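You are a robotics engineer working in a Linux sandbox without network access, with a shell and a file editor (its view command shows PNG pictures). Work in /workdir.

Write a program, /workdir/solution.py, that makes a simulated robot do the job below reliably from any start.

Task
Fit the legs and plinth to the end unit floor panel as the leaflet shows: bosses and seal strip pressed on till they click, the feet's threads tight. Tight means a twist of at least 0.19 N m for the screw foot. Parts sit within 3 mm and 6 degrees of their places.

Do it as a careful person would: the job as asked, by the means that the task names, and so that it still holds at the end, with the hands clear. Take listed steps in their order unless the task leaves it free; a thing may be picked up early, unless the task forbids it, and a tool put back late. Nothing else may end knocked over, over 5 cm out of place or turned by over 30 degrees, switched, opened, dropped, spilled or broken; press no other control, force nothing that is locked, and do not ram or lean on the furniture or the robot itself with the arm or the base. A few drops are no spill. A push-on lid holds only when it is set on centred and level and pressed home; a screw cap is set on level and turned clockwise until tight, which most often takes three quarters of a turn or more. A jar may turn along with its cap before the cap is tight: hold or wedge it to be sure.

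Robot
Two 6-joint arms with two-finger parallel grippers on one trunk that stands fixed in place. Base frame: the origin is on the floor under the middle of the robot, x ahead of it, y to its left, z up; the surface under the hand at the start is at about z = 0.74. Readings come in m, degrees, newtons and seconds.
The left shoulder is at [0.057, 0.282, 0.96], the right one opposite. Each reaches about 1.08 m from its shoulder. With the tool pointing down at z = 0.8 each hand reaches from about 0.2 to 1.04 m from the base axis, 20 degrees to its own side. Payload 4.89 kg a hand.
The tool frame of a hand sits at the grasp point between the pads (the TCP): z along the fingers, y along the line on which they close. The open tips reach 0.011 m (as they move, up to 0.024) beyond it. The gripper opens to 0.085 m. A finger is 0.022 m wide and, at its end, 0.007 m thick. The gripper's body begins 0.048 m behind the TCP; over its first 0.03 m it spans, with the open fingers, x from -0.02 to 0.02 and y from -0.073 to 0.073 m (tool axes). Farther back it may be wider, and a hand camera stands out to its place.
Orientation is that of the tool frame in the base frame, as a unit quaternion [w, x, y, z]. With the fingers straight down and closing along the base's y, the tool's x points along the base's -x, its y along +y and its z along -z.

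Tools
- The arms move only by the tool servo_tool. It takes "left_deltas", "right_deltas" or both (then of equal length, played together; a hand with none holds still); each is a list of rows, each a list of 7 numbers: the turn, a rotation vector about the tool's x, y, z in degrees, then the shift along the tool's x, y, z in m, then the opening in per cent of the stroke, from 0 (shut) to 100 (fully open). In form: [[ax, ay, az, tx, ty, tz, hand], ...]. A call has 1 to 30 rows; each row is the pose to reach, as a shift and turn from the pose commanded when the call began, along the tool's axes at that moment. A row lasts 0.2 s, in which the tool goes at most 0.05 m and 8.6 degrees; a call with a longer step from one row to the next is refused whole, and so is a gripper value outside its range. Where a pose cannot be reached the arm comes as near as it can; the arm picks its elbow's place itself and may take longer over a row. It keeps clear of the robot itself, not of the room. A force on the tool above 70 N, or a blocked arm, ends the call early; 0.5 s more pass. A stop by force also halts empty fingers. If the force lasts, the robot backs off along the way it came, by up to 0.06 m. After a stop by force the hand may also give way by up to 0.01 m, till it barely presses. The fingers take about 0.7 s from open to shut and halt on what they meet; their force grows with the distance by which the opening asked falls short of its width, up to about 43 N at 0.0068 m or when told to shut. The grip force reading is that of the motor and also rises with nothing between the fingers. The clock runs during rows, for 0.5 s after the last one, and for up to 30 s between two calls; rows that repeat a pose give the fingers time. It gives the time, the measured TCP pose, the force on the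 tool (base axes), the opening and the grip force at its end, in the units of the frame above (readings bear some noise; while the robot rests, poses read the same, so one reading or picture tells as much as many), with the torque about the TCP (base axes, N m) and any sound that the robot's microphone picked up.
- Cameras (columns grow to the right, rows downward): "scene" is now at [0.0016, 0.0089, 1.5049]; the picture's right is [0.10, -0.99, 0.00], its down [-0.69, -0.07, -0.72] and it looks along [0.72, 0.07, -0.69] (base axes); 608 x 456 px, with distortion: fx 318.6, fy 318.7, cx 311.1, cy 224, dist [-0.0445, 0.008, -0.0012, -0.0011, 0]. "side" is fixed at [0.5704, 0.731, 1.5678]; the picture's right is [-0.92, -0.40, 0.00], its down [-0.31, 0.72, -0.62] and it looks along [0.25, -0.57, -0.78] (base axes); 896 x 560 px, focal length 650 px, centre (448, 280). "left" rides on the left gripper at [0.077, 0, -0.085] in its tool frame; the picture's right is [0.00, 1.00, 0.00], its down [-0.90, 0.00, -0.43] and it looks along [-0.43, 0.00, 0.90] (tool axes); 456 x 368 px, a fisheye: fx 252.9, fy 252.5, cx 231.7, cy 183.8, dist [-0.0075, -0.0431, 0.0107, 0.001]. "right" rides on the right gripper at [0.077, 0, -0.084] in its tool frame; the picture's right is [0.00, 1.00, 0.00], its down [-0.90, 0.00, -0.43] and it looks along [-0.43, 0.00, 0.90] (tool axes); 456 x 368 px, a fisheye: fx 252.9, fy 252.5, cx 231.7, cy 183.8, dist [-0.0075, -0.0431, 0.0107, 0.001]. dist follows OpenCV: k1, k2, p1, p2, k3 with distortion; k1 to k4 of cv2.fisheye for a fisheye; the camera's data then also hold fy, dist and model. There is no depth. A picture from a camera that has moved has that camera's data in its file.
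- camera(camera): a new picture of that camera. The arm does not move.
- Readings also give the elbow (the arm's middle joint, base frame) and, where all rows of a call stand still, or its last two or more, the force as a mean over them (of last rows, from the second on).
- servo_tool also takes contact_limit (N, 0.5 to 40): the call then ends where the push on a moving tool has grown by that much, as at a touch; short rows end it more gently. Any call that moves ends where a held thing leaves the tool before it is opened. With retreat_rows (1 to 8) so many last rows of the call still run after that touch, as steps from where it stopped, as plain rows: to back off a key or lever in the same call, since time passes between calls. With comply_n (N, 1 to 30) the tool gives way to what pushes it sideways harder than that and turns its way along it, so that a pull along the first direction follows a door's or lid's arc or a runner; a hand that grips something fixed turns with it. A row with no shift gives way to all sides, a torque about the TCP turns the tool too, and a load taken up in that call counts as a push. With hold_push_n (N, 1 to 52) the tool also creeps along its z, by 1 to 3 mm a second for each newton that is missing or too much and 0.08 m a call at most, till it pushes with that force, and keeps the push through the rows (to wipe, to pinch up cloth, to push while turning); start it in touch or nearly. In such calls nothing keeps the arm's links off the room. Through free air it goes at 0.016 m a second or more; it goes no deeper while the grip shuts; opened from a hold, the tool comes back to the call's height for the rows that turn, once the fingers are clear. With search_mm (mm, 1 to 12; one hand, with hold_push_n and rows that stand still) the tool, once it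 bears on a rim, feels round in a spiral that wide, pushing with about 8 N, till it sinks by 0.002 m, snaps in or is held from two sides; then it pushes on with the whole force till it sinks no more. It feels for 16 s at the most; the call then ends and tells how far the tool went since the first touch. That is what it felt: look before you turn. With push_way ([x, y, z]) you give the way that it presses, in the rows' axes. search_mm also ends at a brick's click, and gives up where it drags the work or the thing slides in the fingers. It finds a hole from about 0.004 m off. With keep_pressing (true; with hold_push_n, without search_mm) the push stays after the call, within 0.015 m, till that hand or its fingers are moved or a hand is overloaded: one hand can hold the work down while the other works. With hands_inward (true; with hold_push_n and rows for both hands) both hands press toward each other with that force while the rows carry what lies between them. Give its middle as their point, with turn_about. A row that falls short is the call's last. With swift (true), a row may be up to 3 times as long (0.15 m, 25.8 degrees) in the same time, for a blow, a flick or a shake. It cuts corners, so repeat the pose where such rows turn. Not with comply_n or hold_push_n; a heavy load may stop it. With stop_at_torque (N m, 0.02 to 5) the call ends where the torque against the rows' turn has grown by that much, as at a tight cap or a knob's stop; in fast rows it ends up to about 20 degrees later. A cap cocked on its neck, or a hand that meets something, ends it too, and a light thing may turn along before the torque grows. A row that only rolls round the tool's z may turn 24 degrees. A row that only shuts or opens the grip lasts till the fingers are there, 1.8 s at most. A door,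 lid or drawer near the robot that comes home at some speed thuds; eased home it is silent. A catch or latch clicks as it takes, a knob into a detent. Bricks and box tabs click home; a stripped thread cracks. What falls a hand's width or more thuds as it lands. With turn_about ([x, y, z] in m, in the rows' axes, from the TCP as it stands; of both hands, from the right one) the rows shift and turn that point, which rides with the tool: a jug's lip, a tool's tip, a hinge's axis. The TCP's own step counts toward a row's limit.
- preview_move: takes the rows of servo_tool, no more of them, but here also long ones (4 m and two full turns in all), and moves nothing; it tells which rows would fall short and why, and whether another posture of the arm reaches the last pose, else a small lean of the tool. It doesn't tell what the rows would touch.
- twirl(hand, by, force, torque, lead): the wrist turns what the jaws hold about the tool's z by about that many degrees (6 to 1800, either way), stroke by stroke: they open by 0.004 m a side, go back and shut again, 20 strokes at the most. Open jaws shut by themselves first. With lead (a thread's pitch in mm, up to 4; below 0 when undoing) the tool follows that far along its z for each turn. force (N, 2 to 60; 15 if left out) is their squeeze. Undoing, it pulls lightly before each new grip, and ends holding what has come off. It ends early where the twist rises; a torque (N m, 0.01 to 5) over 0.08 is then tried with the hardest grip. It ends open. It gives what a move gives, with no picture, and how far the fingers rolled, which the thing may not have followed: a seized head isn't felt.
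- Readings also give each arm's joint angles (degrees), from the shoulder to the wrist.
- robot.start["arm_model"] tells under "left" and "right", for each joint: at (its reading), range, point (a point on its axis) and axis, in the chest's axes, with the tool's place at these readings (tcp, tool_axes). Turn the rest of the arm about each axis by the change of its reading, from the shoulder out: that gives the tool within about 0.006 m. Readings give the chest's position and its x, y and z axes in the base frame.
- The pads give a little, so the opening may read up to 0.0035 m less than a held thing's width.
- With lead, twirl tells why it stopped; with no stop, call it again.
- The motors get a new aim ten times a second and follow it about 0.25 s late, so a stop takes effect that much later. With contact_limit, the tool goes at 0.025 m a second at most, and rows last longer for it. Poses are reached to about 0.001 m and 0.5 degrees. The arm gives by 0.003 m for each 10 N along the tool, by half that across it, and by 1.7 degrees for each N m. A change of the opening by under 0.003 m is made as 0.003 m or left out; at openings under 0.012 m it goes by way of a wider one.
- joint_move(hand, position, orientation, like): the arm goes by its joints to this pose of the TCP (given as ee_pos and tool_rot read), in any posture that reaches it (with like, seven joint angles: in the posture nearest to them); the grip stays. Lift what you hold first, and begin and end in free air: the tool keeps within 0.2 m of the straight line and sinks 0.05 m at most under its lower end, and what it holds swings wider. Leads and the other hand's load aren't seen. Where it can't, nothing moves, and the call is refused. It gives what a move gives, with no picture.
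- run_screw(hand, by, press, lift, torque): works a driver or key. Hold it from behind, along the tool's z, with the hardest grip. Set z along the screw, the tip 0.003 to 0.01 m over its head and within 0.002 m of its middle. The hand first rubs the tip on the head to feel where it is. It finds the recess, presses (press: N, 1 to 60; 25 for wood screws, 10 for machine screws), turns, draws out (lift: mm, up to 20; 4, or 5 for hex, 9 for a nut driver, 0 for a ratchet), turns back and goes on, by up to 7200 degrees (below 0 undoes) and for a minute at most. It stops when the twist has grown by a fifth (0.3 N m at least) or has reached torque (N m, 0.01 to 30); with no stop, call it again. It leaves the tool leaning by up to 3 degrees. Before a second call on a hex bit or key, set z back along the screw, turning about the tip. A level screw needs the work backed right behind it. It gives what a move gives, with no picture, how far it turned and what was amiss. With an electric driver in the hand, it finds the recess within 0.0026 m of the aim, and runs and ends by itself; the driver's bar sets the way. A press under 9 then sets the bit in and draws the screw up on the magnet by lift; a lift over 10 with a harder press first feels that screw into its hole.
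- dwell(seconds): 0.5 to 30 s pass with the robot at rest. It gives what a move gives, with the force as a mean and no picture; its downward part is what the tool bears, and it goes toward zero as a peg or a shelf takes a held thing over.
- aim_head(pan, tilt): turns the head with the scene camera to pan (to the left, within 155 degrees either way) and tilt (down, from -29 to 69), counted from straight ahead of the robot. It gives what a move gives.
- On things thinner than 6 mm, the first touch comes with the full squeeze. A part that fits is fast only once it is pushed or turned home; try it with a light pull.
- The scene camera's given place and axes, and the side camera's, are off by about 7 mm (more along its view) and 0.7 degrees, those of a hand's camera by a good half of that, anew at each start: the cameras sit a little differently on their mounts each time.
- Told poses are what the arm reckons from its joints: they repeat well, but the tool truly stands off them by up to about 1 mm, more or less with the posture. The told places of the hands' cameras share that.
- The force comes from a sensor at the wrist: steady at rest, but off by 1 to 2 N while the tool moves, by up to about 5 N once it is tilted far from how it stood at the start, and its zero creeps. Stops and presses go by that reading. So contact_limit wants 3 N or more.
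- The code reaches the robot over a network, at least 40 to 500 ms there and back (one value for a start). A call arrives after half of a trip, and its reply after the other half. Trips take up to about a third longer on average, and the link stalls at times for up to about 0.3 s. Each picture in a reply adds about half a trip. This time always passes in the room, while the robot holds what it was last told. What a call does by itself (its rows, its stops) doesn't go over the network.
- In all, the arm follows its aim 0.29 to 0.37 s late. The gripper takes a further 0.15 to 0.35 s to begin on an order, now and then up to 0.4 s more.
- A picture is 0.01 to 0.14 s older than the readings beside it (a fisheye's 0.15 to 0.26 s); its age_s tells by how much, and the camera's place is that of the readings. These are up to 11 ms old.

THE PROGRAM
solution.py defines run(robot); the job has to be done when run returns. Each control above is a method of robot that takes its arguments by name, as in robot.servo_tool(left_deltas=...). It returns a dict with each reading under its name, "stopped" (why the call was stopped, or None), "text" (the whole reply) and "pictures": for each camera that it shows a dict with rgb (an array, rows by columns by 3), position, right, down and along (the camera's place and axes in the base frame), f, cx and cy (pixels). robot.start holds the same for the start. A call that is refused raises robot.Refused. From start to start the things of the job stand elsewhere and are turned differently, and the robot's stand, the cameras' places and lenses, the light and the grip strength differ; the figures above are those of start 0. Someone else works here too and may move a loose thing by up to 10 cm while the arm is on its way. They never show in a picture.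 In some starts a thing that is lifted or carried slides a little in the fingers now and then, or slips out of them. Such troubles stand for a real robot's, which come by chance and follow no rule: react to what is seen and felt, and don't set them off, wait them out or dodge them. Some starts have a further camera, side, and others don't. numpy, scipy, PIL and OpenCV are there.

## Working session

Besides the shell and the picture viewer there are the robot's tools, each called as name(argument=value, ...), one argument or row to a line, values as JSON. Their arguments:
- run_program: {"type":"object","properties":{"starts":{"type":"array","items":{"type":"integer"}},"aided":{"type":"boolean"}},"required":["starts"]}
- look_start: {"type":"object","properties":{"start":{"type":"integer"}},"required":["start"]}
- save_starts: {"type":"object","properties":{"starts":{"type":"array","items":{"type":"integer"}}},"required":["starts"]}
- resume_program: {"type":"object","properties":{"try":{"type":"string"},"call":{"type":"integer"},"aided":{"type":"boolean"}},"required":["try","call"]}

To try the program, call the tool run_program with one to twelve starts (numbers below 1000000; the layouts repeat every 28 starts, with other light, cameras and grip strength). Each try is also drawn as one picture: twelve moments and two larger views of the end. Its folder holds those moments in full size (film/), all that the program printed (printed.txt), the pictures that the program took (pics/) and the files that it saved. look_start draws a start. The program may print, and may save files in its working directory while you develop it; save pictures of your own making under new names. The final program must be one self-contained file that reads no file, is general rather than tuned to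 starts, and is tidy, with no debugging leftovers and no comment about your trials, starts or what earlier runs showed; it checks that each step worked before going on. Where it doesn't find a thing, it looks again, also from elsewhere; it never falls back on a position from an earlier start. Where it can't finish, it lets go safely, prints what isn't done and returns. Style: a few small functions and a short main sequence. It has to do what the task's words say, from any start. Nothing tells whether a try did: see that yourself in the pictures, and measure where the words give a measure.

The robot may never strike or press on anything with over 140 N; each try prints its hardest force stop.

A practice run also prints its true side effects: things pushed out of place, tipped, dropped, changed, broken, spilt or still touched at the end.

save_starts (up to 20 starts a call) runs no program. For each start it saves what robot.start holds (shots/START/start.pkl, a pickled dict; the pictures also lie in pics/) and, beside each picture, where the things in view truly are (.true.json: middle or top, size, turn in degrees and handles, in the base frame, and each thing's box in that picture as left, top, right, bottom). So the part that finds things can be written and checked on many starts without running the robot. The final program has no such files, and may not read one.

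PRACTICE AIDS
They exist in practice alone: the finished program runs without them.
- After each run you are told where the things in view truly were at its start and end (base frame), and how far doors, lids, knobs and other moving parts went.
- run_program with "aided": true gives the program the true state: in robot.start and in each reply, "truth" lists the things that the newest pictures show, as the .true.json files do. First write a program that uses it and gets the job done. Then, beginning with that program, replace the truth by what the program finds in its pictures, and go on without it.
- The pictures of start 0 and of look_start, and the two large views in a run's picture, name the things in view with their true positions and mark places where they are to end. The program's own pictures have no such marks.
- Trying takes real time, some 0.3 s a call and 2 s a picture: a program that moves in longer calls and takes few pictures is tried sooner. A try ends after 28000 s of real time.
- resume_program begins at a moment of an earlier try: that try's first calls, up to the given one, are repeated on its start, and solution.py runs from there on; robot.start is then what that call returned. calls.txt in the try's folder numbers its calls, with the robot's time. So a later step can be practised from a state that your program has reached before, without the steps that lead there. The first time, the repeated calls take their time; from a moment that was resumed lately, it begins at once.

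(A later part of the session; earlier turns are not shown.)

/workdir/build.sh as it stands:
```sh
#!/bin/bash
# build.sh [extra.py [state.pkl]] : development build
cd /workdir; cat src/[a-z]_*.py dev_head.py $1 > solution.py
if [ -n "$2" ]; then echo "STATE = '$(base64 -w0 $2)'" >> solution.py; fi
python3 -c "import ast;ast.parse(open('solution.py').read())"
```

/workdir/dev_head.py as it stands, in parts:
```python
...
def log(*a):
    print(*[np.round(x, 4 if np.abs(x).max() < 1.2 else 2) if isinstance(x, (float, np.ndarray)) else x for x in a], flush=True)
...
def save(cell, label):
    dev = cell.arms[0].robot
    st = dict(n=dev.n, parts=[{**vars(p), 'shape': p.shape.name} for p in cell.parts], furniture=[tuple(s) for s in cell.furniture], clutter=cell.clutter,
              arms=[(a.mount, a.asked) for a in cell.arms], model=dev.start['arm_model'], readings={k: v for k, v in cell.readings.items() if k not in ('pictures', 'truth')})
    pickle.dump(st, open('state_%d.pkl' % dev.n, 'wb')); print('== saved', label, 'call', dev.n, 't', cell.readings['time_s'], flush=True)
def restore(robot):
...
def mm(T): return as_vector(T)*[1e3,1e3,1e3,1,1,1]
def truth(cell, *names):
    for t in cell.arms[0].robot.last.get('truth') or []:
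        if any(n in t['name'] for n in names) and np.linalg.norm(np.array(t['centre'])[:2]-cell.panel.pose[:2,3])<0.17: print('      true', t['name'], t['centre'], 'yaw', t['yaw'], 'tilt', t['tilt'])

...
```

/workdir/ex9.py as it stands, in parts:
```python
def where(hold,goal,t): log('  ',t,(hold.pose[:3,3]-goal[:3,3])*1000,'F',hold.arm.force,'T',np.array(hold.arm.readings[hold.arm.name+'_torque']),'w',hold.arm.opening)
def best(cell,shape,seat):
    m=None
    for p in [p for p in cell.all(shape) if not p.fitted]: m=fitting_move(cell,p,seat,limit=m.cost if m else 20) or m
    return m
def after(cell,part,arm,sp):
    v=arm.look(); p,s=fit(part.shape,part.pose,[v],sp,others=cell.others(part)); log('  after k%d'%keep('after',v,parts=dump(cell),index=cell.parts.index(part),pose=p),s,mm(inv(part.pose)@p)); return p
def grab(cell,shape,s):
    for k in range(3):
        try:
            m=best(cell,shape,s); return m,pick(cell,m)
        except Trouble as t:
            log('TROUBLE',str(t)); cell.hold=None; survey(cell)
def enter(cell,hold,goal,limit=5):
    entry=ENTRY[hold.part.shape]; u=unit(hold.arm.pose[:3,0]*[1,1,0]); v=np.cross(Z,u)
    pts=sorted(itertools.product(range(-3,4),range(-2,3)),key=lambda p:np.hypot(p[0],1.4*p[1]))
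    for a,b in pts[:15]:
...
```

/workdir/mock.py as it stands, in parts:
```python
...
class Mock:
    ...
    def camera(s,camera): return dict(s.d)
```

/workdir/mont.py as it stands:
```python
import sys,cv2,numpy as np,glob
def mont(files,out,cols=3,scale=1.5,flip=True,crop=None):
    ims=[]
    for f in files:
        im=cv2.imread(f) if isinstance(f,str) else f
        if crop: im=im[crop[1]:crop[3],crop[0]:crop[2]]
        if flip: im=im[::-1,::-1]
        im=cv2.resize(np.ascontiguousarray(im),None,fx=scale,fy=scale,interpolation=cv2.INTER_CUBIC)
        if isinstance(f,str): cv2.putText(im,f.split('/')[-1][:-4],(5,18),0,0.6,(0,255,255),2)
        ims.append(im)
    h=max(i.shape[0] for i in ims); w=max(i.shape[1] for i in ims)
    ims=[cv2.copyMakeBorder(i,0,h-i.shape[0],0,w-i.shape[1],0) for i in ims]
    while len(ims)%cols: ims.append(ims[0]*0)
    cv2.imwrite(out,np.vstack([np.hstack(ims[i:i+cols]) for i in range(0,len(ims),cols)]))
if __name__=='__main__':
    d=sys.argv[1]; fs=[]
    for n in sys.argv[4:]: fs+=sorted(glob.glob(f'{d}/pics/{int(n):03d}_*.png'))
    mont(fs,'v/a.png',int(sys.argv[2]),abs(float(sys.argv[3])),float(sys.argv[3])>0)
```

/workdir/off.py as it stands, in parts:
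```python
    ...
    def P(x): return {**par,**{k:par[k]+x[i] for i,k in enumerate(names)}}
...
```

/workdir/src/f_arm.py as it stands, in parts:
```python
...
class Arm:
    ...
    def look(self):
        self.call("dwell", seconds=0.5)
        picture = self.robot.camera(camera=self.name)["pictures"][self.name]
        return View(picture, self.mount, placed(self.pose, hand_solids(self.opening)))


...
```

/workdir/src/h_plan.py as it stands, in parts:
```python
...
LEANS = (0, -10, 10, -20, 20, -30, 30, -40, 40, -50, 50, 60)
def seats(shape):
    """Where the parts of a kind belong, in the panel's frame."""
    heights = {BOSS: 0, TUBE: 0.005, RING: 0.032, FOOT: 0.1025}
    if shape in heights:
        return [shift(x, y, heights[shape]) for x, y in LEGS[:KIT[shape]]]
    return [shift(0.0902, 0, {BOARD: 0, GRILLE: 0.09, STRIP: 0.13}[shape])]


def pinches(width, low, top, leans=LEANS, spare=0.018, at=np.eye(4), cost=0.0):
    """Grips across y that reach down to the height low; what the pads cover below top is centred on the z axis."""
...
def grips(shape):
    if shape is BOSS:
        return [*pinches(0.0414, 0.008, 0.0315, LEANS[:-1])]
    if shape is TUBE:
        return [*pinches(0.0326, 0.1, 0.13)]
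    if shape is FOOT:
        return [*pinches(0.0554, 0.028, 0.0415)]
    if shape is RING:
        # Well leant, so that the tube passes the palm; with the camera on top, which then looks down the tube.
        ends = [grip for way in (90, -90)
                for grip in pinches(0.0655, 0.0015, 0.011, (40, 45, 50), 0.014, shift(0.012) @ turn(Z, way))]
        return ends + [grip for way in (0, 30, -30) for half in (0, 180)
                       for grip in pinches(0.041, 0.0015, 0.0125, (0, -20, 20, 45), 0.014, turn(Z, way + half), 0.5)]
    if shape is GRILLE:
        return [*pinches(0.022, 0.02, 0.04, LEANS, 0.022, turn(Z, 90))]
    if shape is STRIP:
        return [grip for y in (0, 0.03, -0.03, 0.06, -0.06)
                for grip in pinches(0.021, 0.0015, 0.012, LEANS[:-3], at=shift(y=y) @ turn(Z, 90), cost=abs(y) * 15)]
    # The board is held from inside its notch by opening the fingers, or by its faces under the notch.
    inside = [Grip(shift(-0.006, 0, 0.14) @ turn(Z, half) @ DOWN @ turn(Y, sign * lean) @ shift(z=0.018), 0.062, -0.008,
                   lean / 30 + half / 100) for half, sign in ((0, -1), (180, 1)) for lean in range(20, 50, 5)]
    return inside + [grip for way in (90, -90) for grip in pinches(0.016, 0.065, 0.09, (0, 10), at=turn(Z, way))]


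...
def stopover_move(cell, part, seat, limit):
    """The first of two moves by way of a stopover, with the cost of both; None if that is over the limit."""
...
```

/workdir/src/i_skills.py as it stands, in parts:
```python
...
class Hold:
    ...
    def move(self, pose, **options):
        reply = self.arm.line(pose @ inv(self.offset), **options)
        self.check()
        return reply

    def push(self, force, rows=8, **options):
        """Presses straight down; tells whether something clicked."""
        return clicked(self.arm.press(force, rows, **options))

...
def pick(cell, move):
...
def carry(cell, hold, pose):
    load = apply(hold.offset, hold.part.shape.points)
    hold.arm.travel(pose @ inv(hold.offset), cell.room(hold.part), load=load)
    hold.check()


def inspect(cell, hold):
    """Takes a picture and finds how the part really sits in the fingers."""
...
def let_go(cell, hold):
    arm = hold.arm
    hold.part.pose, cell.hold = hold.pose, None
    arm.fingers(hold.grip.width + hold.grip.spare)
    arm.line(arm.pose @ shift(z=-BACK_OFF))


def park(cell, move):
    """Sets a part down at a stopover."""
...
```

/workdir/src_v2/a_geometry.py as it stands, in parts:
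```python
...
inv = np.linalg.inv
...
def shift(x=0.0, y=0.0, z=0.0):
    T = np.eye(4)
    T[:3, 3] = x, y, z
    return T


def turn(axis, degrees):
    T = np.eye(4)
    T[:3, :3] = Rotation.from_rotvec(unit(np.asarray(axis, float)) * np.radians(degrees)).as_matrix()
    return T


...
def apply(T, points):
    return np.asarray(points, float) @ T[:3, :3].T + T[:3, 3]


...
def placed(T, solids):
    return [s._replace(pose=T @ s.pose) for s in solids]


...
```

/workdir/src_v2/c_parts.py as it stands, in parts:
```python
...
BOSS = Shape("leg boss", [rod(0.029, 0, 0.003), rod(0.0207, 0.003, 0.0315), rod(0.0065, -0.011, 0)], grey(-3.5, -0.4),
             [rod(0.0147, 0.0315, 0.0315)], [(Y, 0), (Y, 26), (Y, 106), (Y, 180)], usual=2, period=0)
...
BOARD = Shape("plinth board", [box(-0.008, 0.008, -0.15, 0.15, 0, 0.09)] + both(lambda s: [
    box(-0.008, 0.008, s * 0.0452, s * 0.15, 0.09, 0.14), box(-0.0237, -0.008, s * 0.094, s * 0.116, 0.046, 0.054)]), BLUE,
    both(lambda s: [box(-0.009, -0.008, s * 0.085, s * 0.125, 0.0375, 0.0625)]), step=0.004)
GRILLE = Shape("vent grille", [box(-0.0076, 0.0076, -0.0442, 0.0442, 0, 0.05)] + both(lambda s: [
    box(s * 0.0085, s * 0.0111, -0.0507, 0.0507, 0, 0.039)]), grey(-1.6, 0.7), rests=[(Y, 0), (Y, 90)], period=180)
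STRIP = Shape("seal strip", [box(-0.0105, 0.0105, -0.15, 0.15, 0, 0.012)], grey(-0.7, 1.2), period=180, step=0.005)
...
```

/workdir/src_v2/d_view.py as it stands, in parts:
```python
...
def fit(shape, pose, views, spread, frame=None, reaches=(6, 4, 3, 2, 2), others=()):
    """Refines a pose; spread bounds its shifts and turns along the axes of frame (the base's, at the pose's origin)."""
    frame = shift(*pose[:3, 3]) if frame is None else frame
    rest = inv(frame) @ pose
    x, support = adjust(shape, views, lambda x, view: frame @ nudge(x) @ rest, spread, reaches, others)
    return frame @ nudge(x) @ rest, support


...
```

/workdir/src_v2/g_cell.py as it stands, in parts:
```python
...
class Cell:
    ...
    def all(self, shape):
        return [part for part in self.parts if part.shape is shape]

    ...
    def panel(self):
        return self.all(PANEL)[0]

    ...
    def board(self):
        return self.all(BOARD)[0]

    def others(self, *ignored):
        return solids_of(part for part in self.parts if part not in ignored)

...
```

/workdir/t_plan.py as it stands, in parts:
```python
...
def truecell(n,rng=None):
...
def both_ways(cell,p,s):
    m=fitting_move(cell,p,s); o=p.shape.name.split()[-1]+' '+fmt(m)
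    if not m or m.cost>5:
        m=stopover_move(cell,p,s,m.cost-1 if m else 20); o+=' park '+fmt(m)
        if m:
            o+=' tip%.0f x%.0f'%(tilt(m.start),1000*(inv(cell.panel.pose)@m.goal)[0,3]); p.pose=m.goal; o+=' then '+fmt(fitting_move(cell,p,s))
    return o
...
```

View /workdir/shots/22/pics/000_side.png

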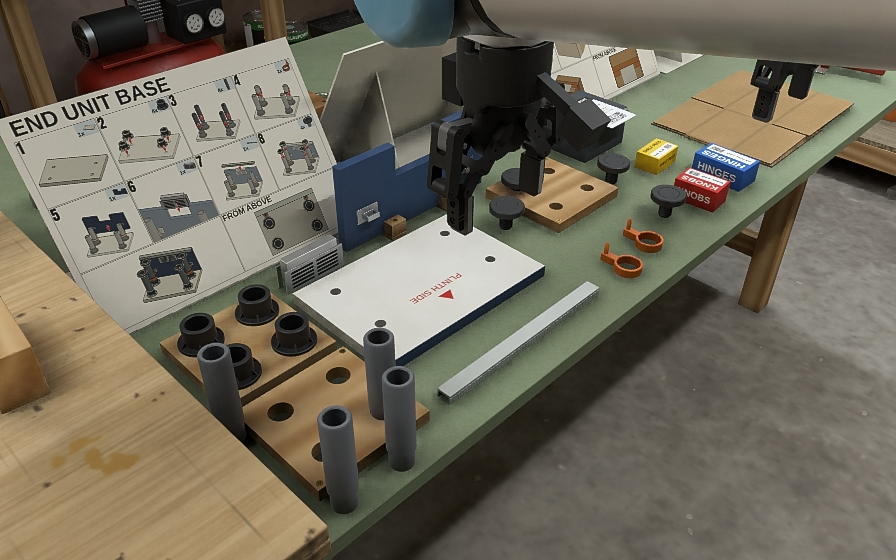

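```bash
cd /workdir; python3 - <<'E'
p='src/h_plan.py'; s=open(p).read()
s=s.replace('''        return [*pinches(0.022, 0.02, 0.04, LEANS, 0.022, turn(Z, 90))]
''','''        return [grip for y in (0, 0.025, -0.025)
                for grip in pinches(0.022, 0.02, 0.04, LEANS[:-1], 0.022, shift(y=y) @ turn(Z, 90), abs(y) * 40)]
''')
open(p,'w').write(s)
E
cat > t_z.py <<'E'
from t_plan import *
for n in map(int,sys.argv[2:]):
    cell=truecell(n); out=[]; t0=time.time(); P=cell.panel.pose
    if sys.argv[1]=='after':
        for p,s in zip(cell.all(BOSS),seats(BOSS)): p.pose=P@s; p.fitted=True
    print(n,[both_ways(cell,cell.all(x)[0],seats(x)[0]) for x in (STRIP,GRILLE)],round(time.time()-t0),flush=True)
E
export OMP_NUM_THREADS=1; (python3 t_z.py after 22 2 23 16 15 > /tmp/a.txt & python3 t_z.py before 22 2 23 16 15 > /tmp/b.txt; wait); cat /tmp/a.txt /tmp/b.txt
```

```text
22 ['strip XXX park l0:4.3 tip0 x-14 then l0:2.4', 'grille l-30:4.5'] 4
2 ['strip r-20:1.3', 'grille l-30:7.2 park l0:4.4 tip20 x-65 then r-20:0.8'] 24
23 ['strip l-20:1.2', 'grille r-30:2.5'] 2
16 ['strip l-20:1.2', 'grille l-20:2.7'] 1
15 ['strip r-20:1.3', 'grille XXX park l-20:3.5 tip10 x-65 then r-20:1.0'] 19
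22 ['strip XXX park l0:4.3 tip0 x-14 then l0:2.4', 'grille l-30:4.5'] 7
2 ['strip r-20:1.3', 'grille l-30:7.2 park l0:4.4 tip20 x-65 then r-20:0.8'] 24
23 ['strip l-20:1.2', 'grille r-30:2.5'] 2
16 ['strip l-20:1.2', 'grille l-20:2.7'] 1
15 ['strip r-20:1.3', 'grille XXX park l-20:3.5 tip10 x-65 then r-20:1.0'] 19
```

```bash
cd /workdir; python3 - <<'E'
s=open('ex9.py').read()
s=s.replace('''            m=best(cell,shape,s); return m,pick(cell,m)
''','''            m=best(cell,shape,s)
            if not m:
                for p in [p for p in cell.all(shape) if not p.fitted]: m=stopover_move(cell,p,s,m.cost if m else 20) or m
                park(cell,m); m=best(cell,shape,s)
            return m,pick(cell,m)
''').replace('STEP=0','STEP=1')
open('ex9.py','w').write(s)
E
ls runs/015_start2/*.pkl | head -20; ./build.sh ex9.py runs/015_start2/state_156.pkl
```

```text
runs/015_start2/k001_hover.pkl
runs/015_start2/k002_held.pkl
runs/015_start2/k003_hover.pkl
runs/015_start2/k004_hover.pkl
runs/015_start2/k005_held.pkl
runs/015_start2/k006_after.pkl
runs/015_start2/state_156.pkl
```

resume_program(
  try="015_start2",
  call=156,
  aided=true,
)

```text
start 2: the program ran to its end; ended at 731 s after 197 calls; force stops 0; side effects: none; picture: runs/016_start2/film.png
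truly, at the start (base frame, m): end unit floor panel middle [0.8, -0.05, 0.749], turned -90.0 degrees; leg tube middle [0.756, 0.322, 0.805], turned 170.0 degrees; leg tube middle [0.887, 0.33, 0.805], turned -22.0 degrees; leg tube middle [0.631, 0.221, 0.805], turned 46.0 degrees; leg tube middle [0.745, 0.13, 0.805], turned -175.0 degrees; plinth peg ring middle [0.655, -0.253, 0.755], turned 61.0 degrees; plinth peg ring middle [0.719, -0.435, 0.755], turned 92.0 degrees; notched plinth board middle [0.975, -0.15, 0.816], turned -90.0 degrees; plinth vent grille middle [0.969, 0.069, 0.765], turned -110.0 degrees; leg boss middle [0.854, 0.267, 0.768], turned -90.0 degrees; screw foot middle [0.965, -0.407, 0.761], turned 86.0 degrees; leg boss middle [0.854, 0.183, 0.768], turned -90.0 degrees; screw foot middle [0.814, -0.454, 0.761], turned -128.0 degrees; leg boss middle [0.936, 0.267, 0.768], turned -90.0 degrees; screw foot middle [0.906, -0.313, 0.761], turned -90.0 degrees; leg boss middle [0.936, 0.183, 0.768], turned -90.0 degrees
truly, at the end (base frame, m): end unit floor panel middle [0.8, -0.05, 0.749], turned -90.0 degrees; leg tube middle [0.834, 0.054, 0.828], turned 80.0 degrees; leg tube middle [0.739, 0.054, 0.828], turned -127.0 degrees; leg tube middle [0.833, -0.155, 0.828], turned 16.0 degrees; leg tube middle [0.738, -0.155, 0.828], turned 171.0 degrees; plinth peg ring middle [0.845, -0.155, 0.806], turned -90.0 degrees; plinth peg ring middle [0.846, 0.054, 0.806], turned -90.0 degrees; notched plinth board middle [0.881, -0.047, 0.828], turned -90.0 degrees; plinth vent grille middle [0.889, -0.047, 0.873], turned -90.0 degrees; leg boss middle [0.739, 0.055, 0.769], turned -150.0 degrees; screw foot middle [0.965, -0.407, 0.761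], turned 86.0 degrees; leg boss middle [0.834, 0.055, 0.769], turned -105.0 degrees; screw foot middle [0.814, -0.454, 0.761], turned -128.0 degrees; leg boss middle [0.739, -0.155, 0.769], turned -120.0 degrees; screw foot middle [0.906, -0.313, 0.761], turned -90.0 degrees; leg boss middle [0.834, -0.155, 0.769], turned -120.0 degrees
-0.03  0.14  0.07] w 0.0221
    #319 674s servo_tool {'hold_push_n': 5, 'push_way': [0.34, -0.01, 0.94]}  
     pushed [ 0.5   0.2  45.01] F [ 0.3  0.2 -0.3] T [-0.02  0.03  0.04] w 0.0221
   tcp-centre [ 0.0004 -0.0039  0.0466]
    #322 678s servo_tool {'contact_limit': 5} stopped in row 2 (right hand): TOUCH 
   probe -1 -1 [-0.17  1.2  48.92] F [ 1.  -0.2 -0.1] T [0.03 0.12 0.05] w 0.0221
    #323 680s servo_tool {'hold_push_n': 5, 'push_way': [0.34, -0.01, 0.94]}  
     pushed [-1.16  1.33 44.91] F [ 0.8 -1.2 -0.4] T [0.01 0.07 0.06] w 0.0221
   tcp-centre [ 0.0009 -0.0039  0.0466]
    #326 685s servo_tool {'contact_limit': 5} stopped in row 4 (right hand): TOUCH 
   probe -1 1 [1.04 1.2  1.71] F [0.  0.5 1.5] T [-0.06  0.05  0.06] w 0.0221
    #327 688s servo_tool {'hold_push_n': 8, 'push_way': [0.34, -0.01, 0.94]}  
   push [1.04 1.2  1.71] F [-0.8  0.4  8.7] T [-0.07  0.07  0.04] w 0.0221
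  after k15 0.7676 [-1.14  2.75 -0.6  -0.95  0.49 -0.22]
      true notched plinth board [0.881, -0.047, 0.828] yaw -90.0 tilt 0
      true plinth vent grille [0.889, -0.047, 0.873] yaw -90.0 tilt 0
== saved grille call 331 t 693.0
k16 reach seal strip right cost 2.7 score 0.92 moved [-0.57  1.69  0.15 -0.    0.    0.02] at [ 0.664  -0.0103  0.7404]
    #336 703s servo_tool {'contact_limit': 8}  
  width 0.0216 off [ 0.613   0.1612 -0.2334] [-0.1  0.   0.2]
  k17 held 0.84 [ 0.1195  0.6792 -0.0068 -0.7897 -0.1792  0.1788]
  assembly 0.80 [-0.2293  0.9977 -1.0249  0.051  -0.0045  0.0331]
  board 0.00 [ 0.  0.  0. -0.  0. -0.]
   above [ 0.52 -0.47 17.24] F [0.1 0.1 0. ] T [-0.03  0.04  0.02] w 0.0216
== saved strip above call 342 t 713.5
    #343 715s servo_tool {'contact_limit': 5} stopped in row 2 (right hand): TOUCH 
   down [ 0.32  0.61 12.22] F [-0.5  0.   1.7] T [-0.18  0.   -0.02] w 0.0216
    #346 720s servo_tool {'hold_push_n': 10, 'push_way': [0.17, 0.01, 0.99]}  
   push 10 [ 0.83  0.07 12.03] F [-1.1  0.3 10.8] T [-0.55  0.13 -0.17] w 0.0216
    #347 722s servo_tool {'hold_push_n': 20, 'push_way': [0.17, 0.02, 0.99]}  
   push 20 [ 1.04 -0.05 12.31] F [-1.3  1.1 18.2] T [-0.21  0.25 -0.15] w 0.0216
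    #348 725s servo_tool {'hold_push_n': 30, 'push_way': [0.17, 0.01, 0.99]}  
   push 30 [ 0.96 -0.05 12.31] F [-2.3  0.7 30. ] T [-0.11  0.38 -0.21] w 0.0216
    #350 729s servo_tool {}  heard: thud
  after k18 0.5846 [ 1.62 -2.44  1.34 -0.8   0.04 -0.08]
      true notched plinth board [0.881, -0.047, 0.828] yaw -90.0 tilt 0
== saved strip call 353 t 730.1
```

```bash
cd /workdir; grep -v "still there\|found" runs/016_start2/printed.txt | cut -c1-190 | head -110
```

```text
k1 reach peg ring right cost 3.9 score 0.00 moved [-0.32 -0.75  0.    0.   -0.   -1.75] at [ 0.7333 -0.4342  0.7398]
TROUBLE the peg ring is not where it was
k2 reach peg ring right cost 6.5 score 0.60 moved [-1.51  0.6  -0.03 -0.   -0.    0.47] at [ 0.7247 -0.3675  0.7399]
    #203 453s servo_tool {'contact_limit': 8}  
  width 0.0655 off [ 0.4484 -0.4816  0.1098] [-0.6  0.4 -0.3]
  k3 held 0.73 [-0.67 -0.2   0.04 -0.44  2.32 -0.49]
  assembly 0.82 [ 0.752   0.315   0.0368  0.0443 -0.0119  0.194 ]
   above [  0.03  -0.49 108.41] F [ 0.6 -0.2 -0.1] T [0.03 0.07 0.1 ] w 0.0655
    #212 473s servo_tool {'contact_limit': 5} stopped in row 2 (right hand): TOUCH 
   probe 0 0 [  0.04   0.88 101.1 ] F [ 1.  -0.3  1.3] T [-0.01  0.07  0.1 ] w 0.0655
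    #213 475s servo_tool {'hold_push_n': 5, 'push_way': [-0.61, 0.01, 0.79]}  
     pushed [  0.31   0.65 100.88] F [ 1.2 -0.4  3.8] T [0.04 0.07 0.1 ] w 0.0655
   tcp-centre [ 0.0116 -0.0033  0.0229]
    #216 478s servo_tool {'contact_limit': 5} stopped in row 2 (right hand): TOUCH 
   probe -1 0 [ -0.32  -0.6  101.53] F [ 0.9 -0.3  1.7] T [0.01 0.1  0.1 ] w 0.0655
    #217 480s servo_tool {'hold_push_n': 5, 'push_way': [-0.62, 0.01, 0.78]}  
     pushed [ -0.09  -0.56 101.32] F [ 1.1 -0.2  4.3] T [0.07 0.12 0.1 ] w 0.0655
   tcp-centre [ 0.0116 -0.0036  0.0228]
    #220 484s servo_tool {'contact_limit': 5} stopped in row 2 (right hand): TOUCH 
   probe 1 0 [  0.07   0.95 101.48] F [0.8 0.3 1.5] T [-0.03  0.05  0.1 ] w 0.0655
    #221 485s servo_tool {'hold_push_n': 5, 'push_way': [-0.61, 0.02, 0.79]}  
     pushed [  0.37   0.9  101.34] F [1.  0.3 4.1] T [-0.01  0.04  0.1 ] w 0.0655
   tcp-centre [ 0.0118 -0.0032  0.0228]
    #224 489s servo_tool {'contact_limit': 5} stopped in row 2 (right hand): TOUCH 
   probe 0 -1 [  0.6    0.13 101.16] F [ 0.9 -0.1 -0.1] T [0.05 0.08 0.07] w 0.0655
    #225 490s servo_tool {'hold_push_n': 5, 'push_way': [-0.61, 0.01, 0.79]}  
     pushed [ 0.68  0.06 95.18] F [0.4 0.1 0.1] T [-0.02  0.03  0.06] w 0.0655
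   tcp-centre [ 0.0117 -0.0032  0.0229]
    #228 494s servo_tool {'contact_limit': 5} stopped in row 2 (right hand): TOUCH 
   probe 0 1 [ -0.82   0.26 101.71] F [ 1.  -0.1  1.3] T [0.05 0.14 0.11] w 0.0655
    #229 496s servo_tool {'hold_push_n': 5, 'push_way': [-0.62, 0.01, 0.78]}  
     pushed [ -0.79  -0.22 101.41] F [1.  0.6 5.7] T [0.13 0.15 0.08] w 0.0655
   tcp-centre [ 0.0116 -0.0035  0.0228]
    #232 503s servo_tool {'contact_limit': 5} stopped in row 7 (right hand): TOUCH 
   probe -1 -1 [ 1.1  -1.64  0.98] F [ 0.4 -0.4  1.3] T [0.04 0.05 0.08] w 0.0655
      true plinth peg ring [0.846, 0.054, 0.806] yaw -90.0 tilt 3
  after k4 0.5575 [-1.44 -0.4   0.2   0.2  -0.05 -3.07]
      true plinth peg ring [0.846, 0.054, 0.806] yaw -90.0 tilt 0
k5 reach peg ring right cost 4.7 score 0.82 moved [-0.232   0.2076 -0.052  -0.001   0.0004 -0.0337] at [ 0.667  -0.2587  0.7398]
    #241 532s servo_tool {'contact_limit': 8}  
  width 0.0415 off [-0.5802 -0.0991 -0.6306] [0.  0.1 0.7]
  k6 held 0.77 [ 0.0277  0.4534  0.0213 -0.3275  0.4169 -0.238 ]
    #249 548s servo_tool {'contact_limit': 4} stopped in row 1 (right hand): TOUCH 
  parked at -0.5124 [-0.6  0.5  1.4]
k7 reach peg ring right cost 3.9 score 0.67 moved [ 1.1304 -1.1051 -0.1721  0.0001 -0.0001  0.6802] at [ 0.6509 -0.2501  0.7398]
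    #257 569s servo_tool {'contact_limit': 8}  
  width 0.0655 off [-0.1366  0.6588  0.0758] [ 0.9 -0.1 -0.9]
  k8 held 0.68 [ 0.24  0.47  0.03 -0.85  1.43 -0.69]
  assembly 0.79 [ 0.38  0.43 -1.27  0.08 -0.06  0.05]
   above [ -0.29  -0.63 108.04] F [1.3 0.1 0.3] T [-0.03  0.14  0.15] w 0.0655
    #265 582s servo_tool {'contact_limit': 5} stopped in row 2 (right hand): TOUCH 
   probe 0 0 [  0.31   0.07 102.35] F [ 1.1 -0.7  1.5] T [0.04 0.17 0.16] w 0.0655
    #266 584s servo_tool {'hold_push_n': 5, 'push_way': [-0.69, 0.02, 0.72]}  
     pushed [ -0.03  -0.28 102.09] F [ 0.7 -0.3  4.6] T [0.01 0.24 0.13] w 0.0655
   tcp-centre [ 0.0123 -0.0054  0.0215]
    #269 592s servo_tool {'contact_limit': 5} stopped in row 7 (right hand): TOUCH 
   probe -1 0 [ 0.41 -1.03  2.35] F [ 0.9 -0.4  1.4] T [-0.01  0.04  0.11] w 0.0655
      true plinth peg ring [0.846, -0.155, 0.806] yaw -90.0 tilt 2
      true plinth peg ring [0.846, 0.054, 0.806] yaw -90.0 tilt 0
  after k9 0.785 [ 0.4  -0.2  -1.29  0.29  0.29 -0.34]
      true plinth peg ring [0.846, -0.156, 0.806] yaw -90.0 tilt 0
      true plinth peg ring [0.846, 0.054, 0.806] yaw -90.0 tilt 0
== saved rings call 273 t 596.3
k10 reach plinth board right cost 0.7 score 0.59 moved [ 1.98 -0.06 -0.55 -0.01  0.01  0.04] at [ 0.985  -0.1492  0.7455]
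    #278 608s servo_tool {'contact_limit': 5}  
  width 0.0607 off [ 0.1921 -0.3003 -0.2063] [ 0.2  0.7 -0.8]
  k11 held 0.64 [ 0.3417 -0.3195 -0.0009  0.0071 -0.2827  0.0161]
  assembly 0.73 [ 1.61 -0.34  0.65 -0.    0.04  0.2 ]
   above [ 0.01 -1.15 24.01] F [ 0.7  0.3 -5. ] T [-0.03  0.08  0.01] w 0.0607
    #285 624s servo_tool {'contact_limit': 7}  
   down [ 0.3281 -0.1075 -0.9953] F [1.1 0.6 0.7] T [-0.1  -0.08 -0.02] w 0.0607
  after k12 0.7194 [ 0.3205 -0.0246 -0.6153 -0.0065  0.5066  0.0218]
      true plinth peg ring [0.846, -0.156, 0.806] yaw -90.0 tilt 0
      true plinth peg ring [0.846, 0.054, 0.806] yaw -90.0 tilt 0
      true notched plinth board [0.882, -0.05, 0.828] yaw -90.0 tilt 0
== saved board call 289 t 628.4
k13 reach vent grille right cost 0.8 score 0.76 moved [0.267  1.0125 0.0114 0.0013 0.0017 0.0227] at [ 0.7358 -0.0496  0.7576]
    #294 639s servo_tool {'contact_limit': 8}  
  width 0.0221 off [ 0.0717 -0.2879  0.1877] [-0.1  0.  -0.4]
  k14 held 0.56 [ 0.6764  0.3737  0.0226  0.8212  0.178  -0.4095]
  assembly 0.75 [-1.41  2.36 -1.96 -0.   -0.14 -0.41]
  board 0.88 [-0.2499  0.7445  0.0028 -0.0021 -0.0012 -0.0545]
   above [ 0.4  -0.27 57.71] F [0.7 0.  0.1] T [-0.03  0.1   0.05] w 0.0221
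    #302 652s servo_tool {'contact_limit': 5} stopped in row 2 (right hand): TOUCH 
   probe 0 0 [ 0.7  -0.2  50.03] F [ 0.7 -1.3  1.1] T [-0.01  0.08  0.05] w 0.0221
    #303 653s servo_tool {'hold_push_n': 5, 'push_way': [0.34, -0.01, 0.94]}  
     pushed [ 0.77  0.03 49.86] F [-0.2 -2.7  4.6] T [0.01 0.01 0.03] w 0.0221
   tcp-centre [ 0.0005 -0.0045  0.0466]
    #306 657s servo_tool {'contact_limit': 5} stopped in row 1 (right hand): TOUCH 
   probe -1 0 [ 0.    0.82 50.81] F [-0.3 -0.9  0.5] T [0.03 0.01 0.03] w 0.0221
    #307 658s servo_tool {'hold_push_n': 5, 'push_way': [0.34, -0.01, 0.94]}  
     pushed [ 0.34  0.2  50.13] F [ 0.1 -1.8  3.8] T [0.07 0.05 0.03] w 0.0221
   tcp-centre [ 0.0006 -0.0041  0.0466]
    #310 662s servo_tool {'contact_limit': 5} stopped in row 2 (right hand): TOUCH 
   probe 1 0 [ 0.3  -1.37 48.11] F [ 0.6  0.  -0.2] T [-0.02  0.04  0.04] w 0.0221
    #311 664s servo_tool {'hold_push_n': 5, 'push_way': [0.34, -0.0, 0.94]}  
     pushed [ 0.47 -1.07 47.84] F [ 0.7 -3.   4.7] T [0.05 0.1  0.05] w 0.0221
   tcp-centre [ 0.0004 -0.0043  0.0466]
    #314 668s servo_tool {'contact_limit': 5} stopped in row 1 (right hand): TOUCH 
   probe 0 -1 [-1.03 -0.61 51.93] F [0.3 0.4 0.2] T [-0.01  0.08  0.03] w 0.0221
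    #315 669s servo_tool {'hold_push_n': 5, 'push_way': [0.34, -0.01, 0.94]}  
     pushed [-1.   -0.67 51.61] F [0.1 0.9 5. ] T [-0.18  0.03  0.04] w 0.0221
   tcp-centre [ 0.0002 -0.0039  0.0466]
    #318 673s servo_tool {'contact_limit': 5} stopped in row 2 (right hand): TOUCH 
   probe 0 1 [ 0.74  0.93 49.02] F [ 0.7  0.4 -0.5] T [-0.03  0.14  0.07] w 0.0221
    #319 674s servo_tool {'hold_push_n': 5, 'push_way': [0.34, -0.01, 0.94]}  
     pushed [ 0.5   0.2  45.01] F [ 0.3  0.2 -0.3] T [-0.02  0.03  0.04] w 0.0221
   tcp-centre [ 0.0004 -0.0039  0.0466]
    #322 678s servo_tool {'contact_limit': 5} stopped in row 2 (right hand): TOUCH 
   probe -1 -1 [-0.17  1.2  48.92] F [ 1.  -0.2 -0.1] T [0.03 0.12 0.05] w 0.0221
```

View /workdir/runs/016_start2/film.png

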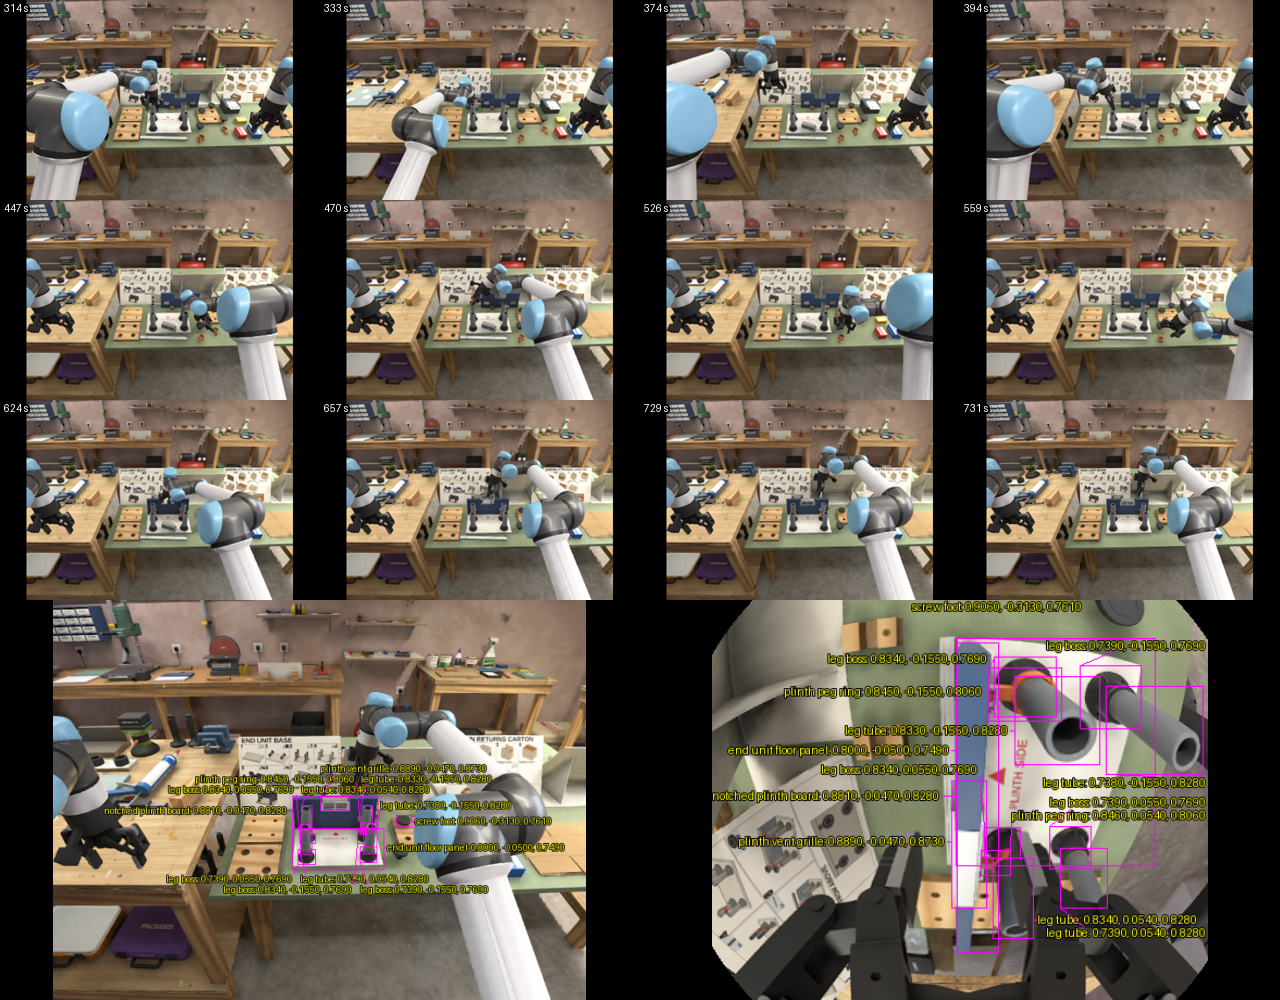

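```bash
cd /workdir; ls runs/016_start2/pics | tail -8; python3 - <<'E'
from off import *
import glob
fs=sorted(glob.glob('runs/016_start2/pics/*right.png'))[-4:]
mont(fs,'v/a.png',2,2.0,True)
E
```

```text
389_right.json
389_right.png
393_right.json
393_right.png
401_right.json
401_right.png
402_side.json
402_side.png
```

View /workdir/v/a.png

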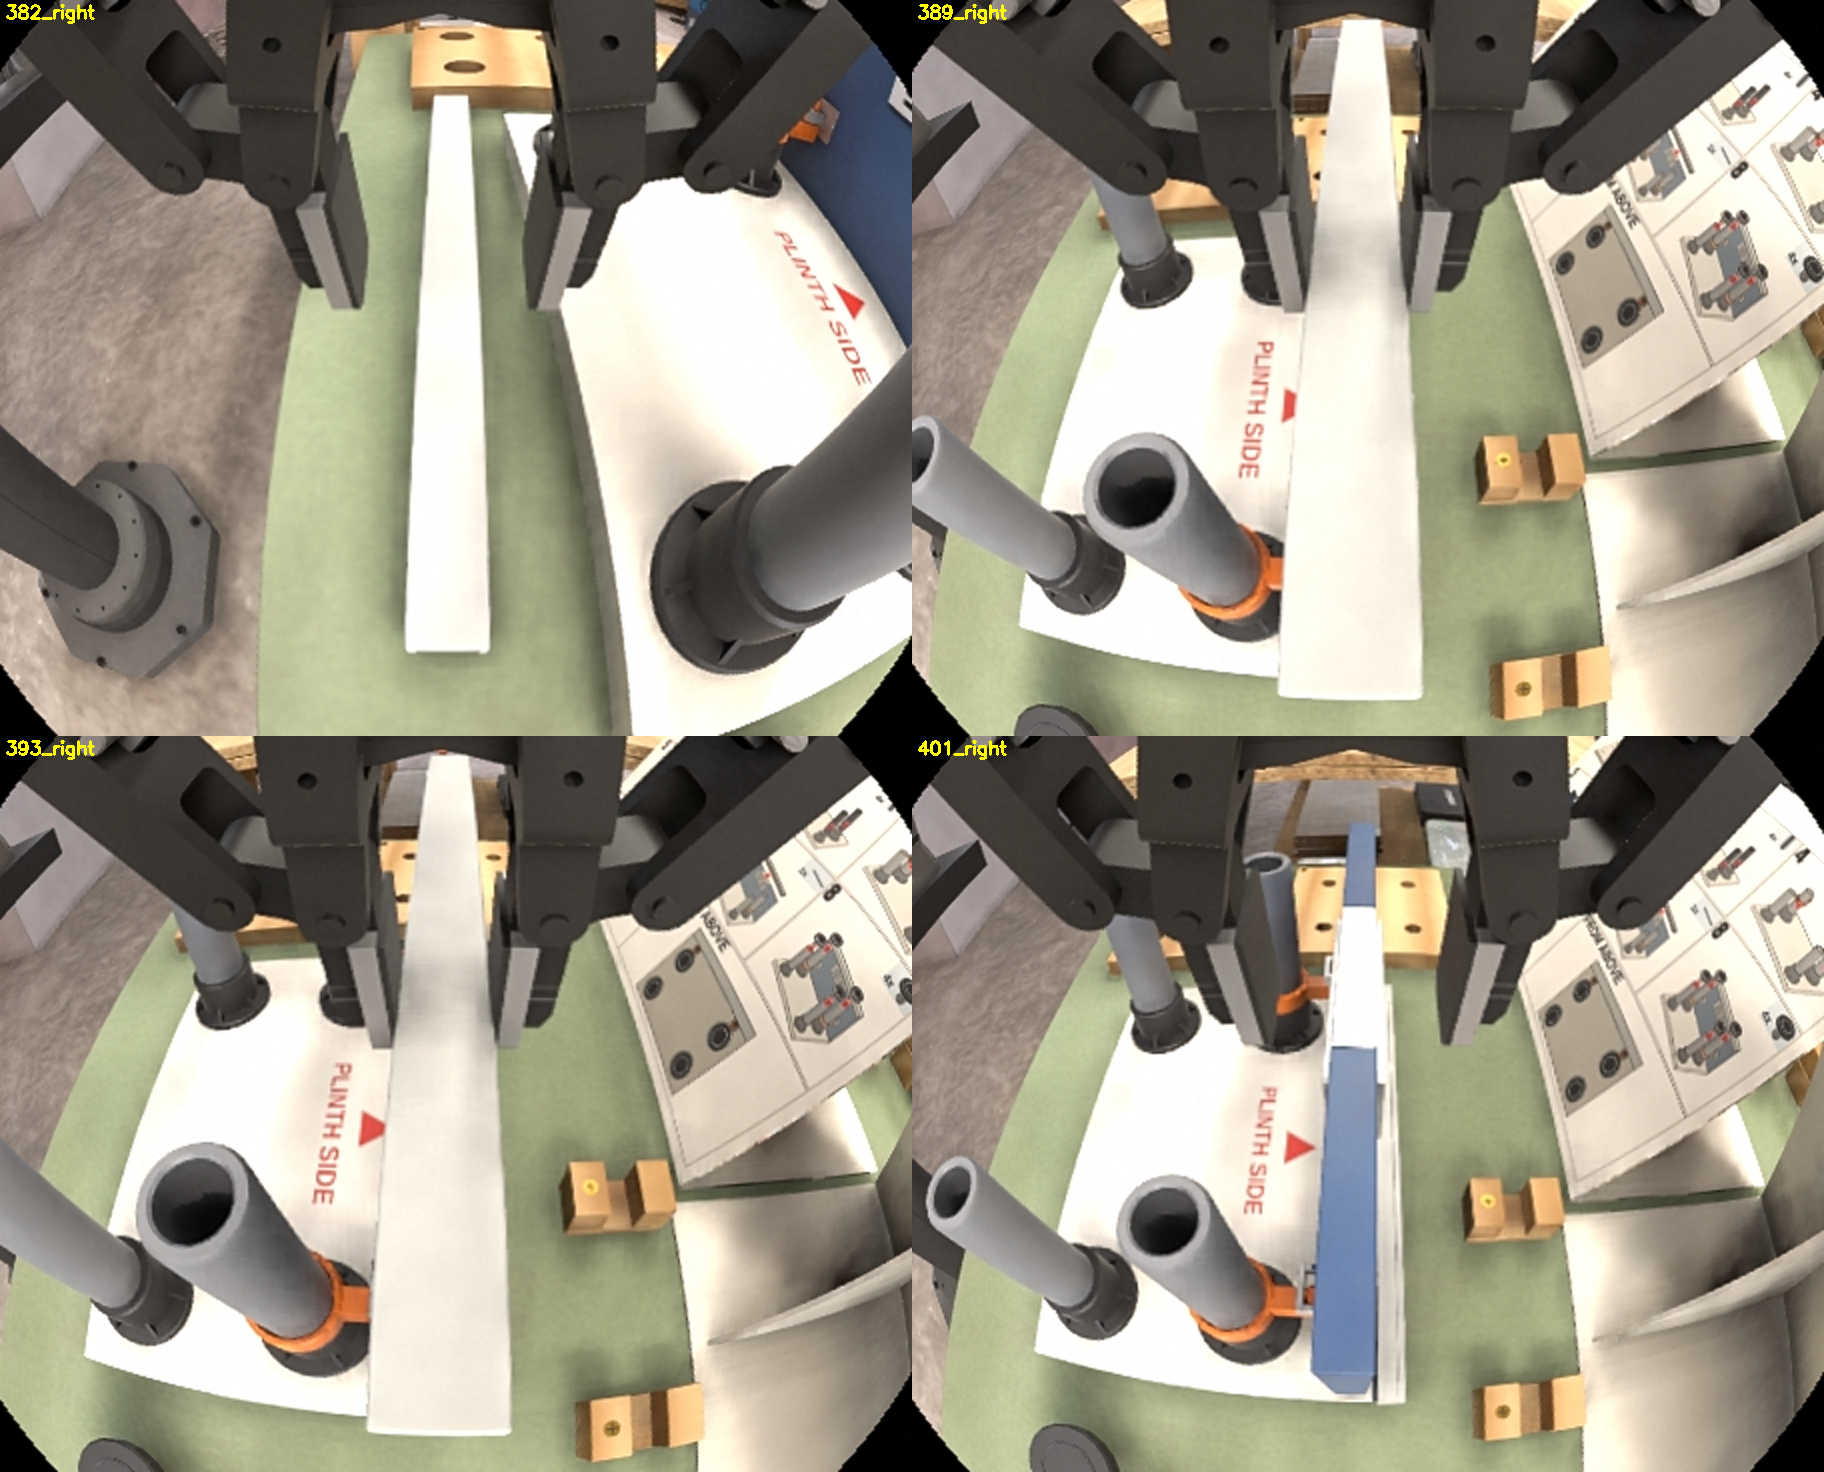

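```bash
cd /workdir; cat > ex10.py <<'E'
exec(open('/workdir/ex9.py').read().split('def run')[0]) if False else None
E
python3 - <<'E'
s=open('/workdir/ex9.py').read().split('def run')[0]
s+='''
def err(hold,aim,t): log('   ',t,mm(shift(*-aim[:3,3])@hold.pose@inv(aim)@shift(*aim[:3,3])))
def run(robot):
    cell,resumed=restore(robot); P=cell.panel.pose
    s=seats(STRIP)[0]; m,hold=grab(cell,STRIP,s); arm=hold.arm
    rel=inv(P@seats(BOARD)[0])@m.goal
    out=P[:3,0]*0.026
    carry(cell,hold,shift(*out+0.022*Z)@m.goal)
    for side in (1,-1):
        hold.move(shift(*side*out+0.022*Z)@m.goal)
        view=inspect(cell,hold); held=placed(hold.pose,STRIP.solids)
        pose,score=fit(BOARD,cell.board.pose,[view],[0.003,0.003,0.0001,0.3,0.5,1],others=held+cell.others(cell.board,hold.part))
        log('board %.2f'%score,mm(inv(cell.board.pose)@pose),mm(inv(P)@pose))
        log('top',apply(pose,[[0,-.15,.14],[0,.15,.14]])*1000)
        if side==1: first=pose
    goal=pose@rel
    for k in range(3):
        aim=shift(z=0.022)@goal; hold.move(aim); err(hold,aim,'same')
    for z in (0.019,0.016,0.016,0.019,0.022,0.016):
        aim=shift(z=z)@goal; hold.move(aim); err(hold,aim,'z%.3f'%z)
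    for x,y in ((1,0),(1,0),(0,0),(0,0),(0,1),(0,1),(0,0),(-.5,0),(0,-.5),(0,0),(0,0)):
        aim=shift(x*.001,y*.001,0.016)@goal; hold.move(aim); err(hold,aim,'xy %s %s'%(x,y))
    hold.part.goal=goal; hold.part.offset=hold.offset; hold.part.arm=arm.name
    save(cell,'strip above')
    hold.move(shift(z=-0.003)@goal,contact_limit=4); where(hold,goal,'down'); err(hold,goal,''); arm.look()
    for f in (6,12,20,30):
        c=hold.push(f); where(hold,goal,'push %d'%f); err(hold,goal,'')
        if c: break
    arm.robot.camera(camera='side')
    if not c: return
    let_go(cell,hold); m.part.pose=P@s; m.part.fitted=True
    after(cell,m.part,arm,[.002,.002,.002,1,1,1]); truth(cell,'strip','board'); arm.robot.camera(camera='side')
    save(cell,'strip')
'''
open('/workdir/ex10.py','w').write(s)
E
./build.sh ex10.py runs/016_start2/state_331.pkl
```

```text
(no output)
```

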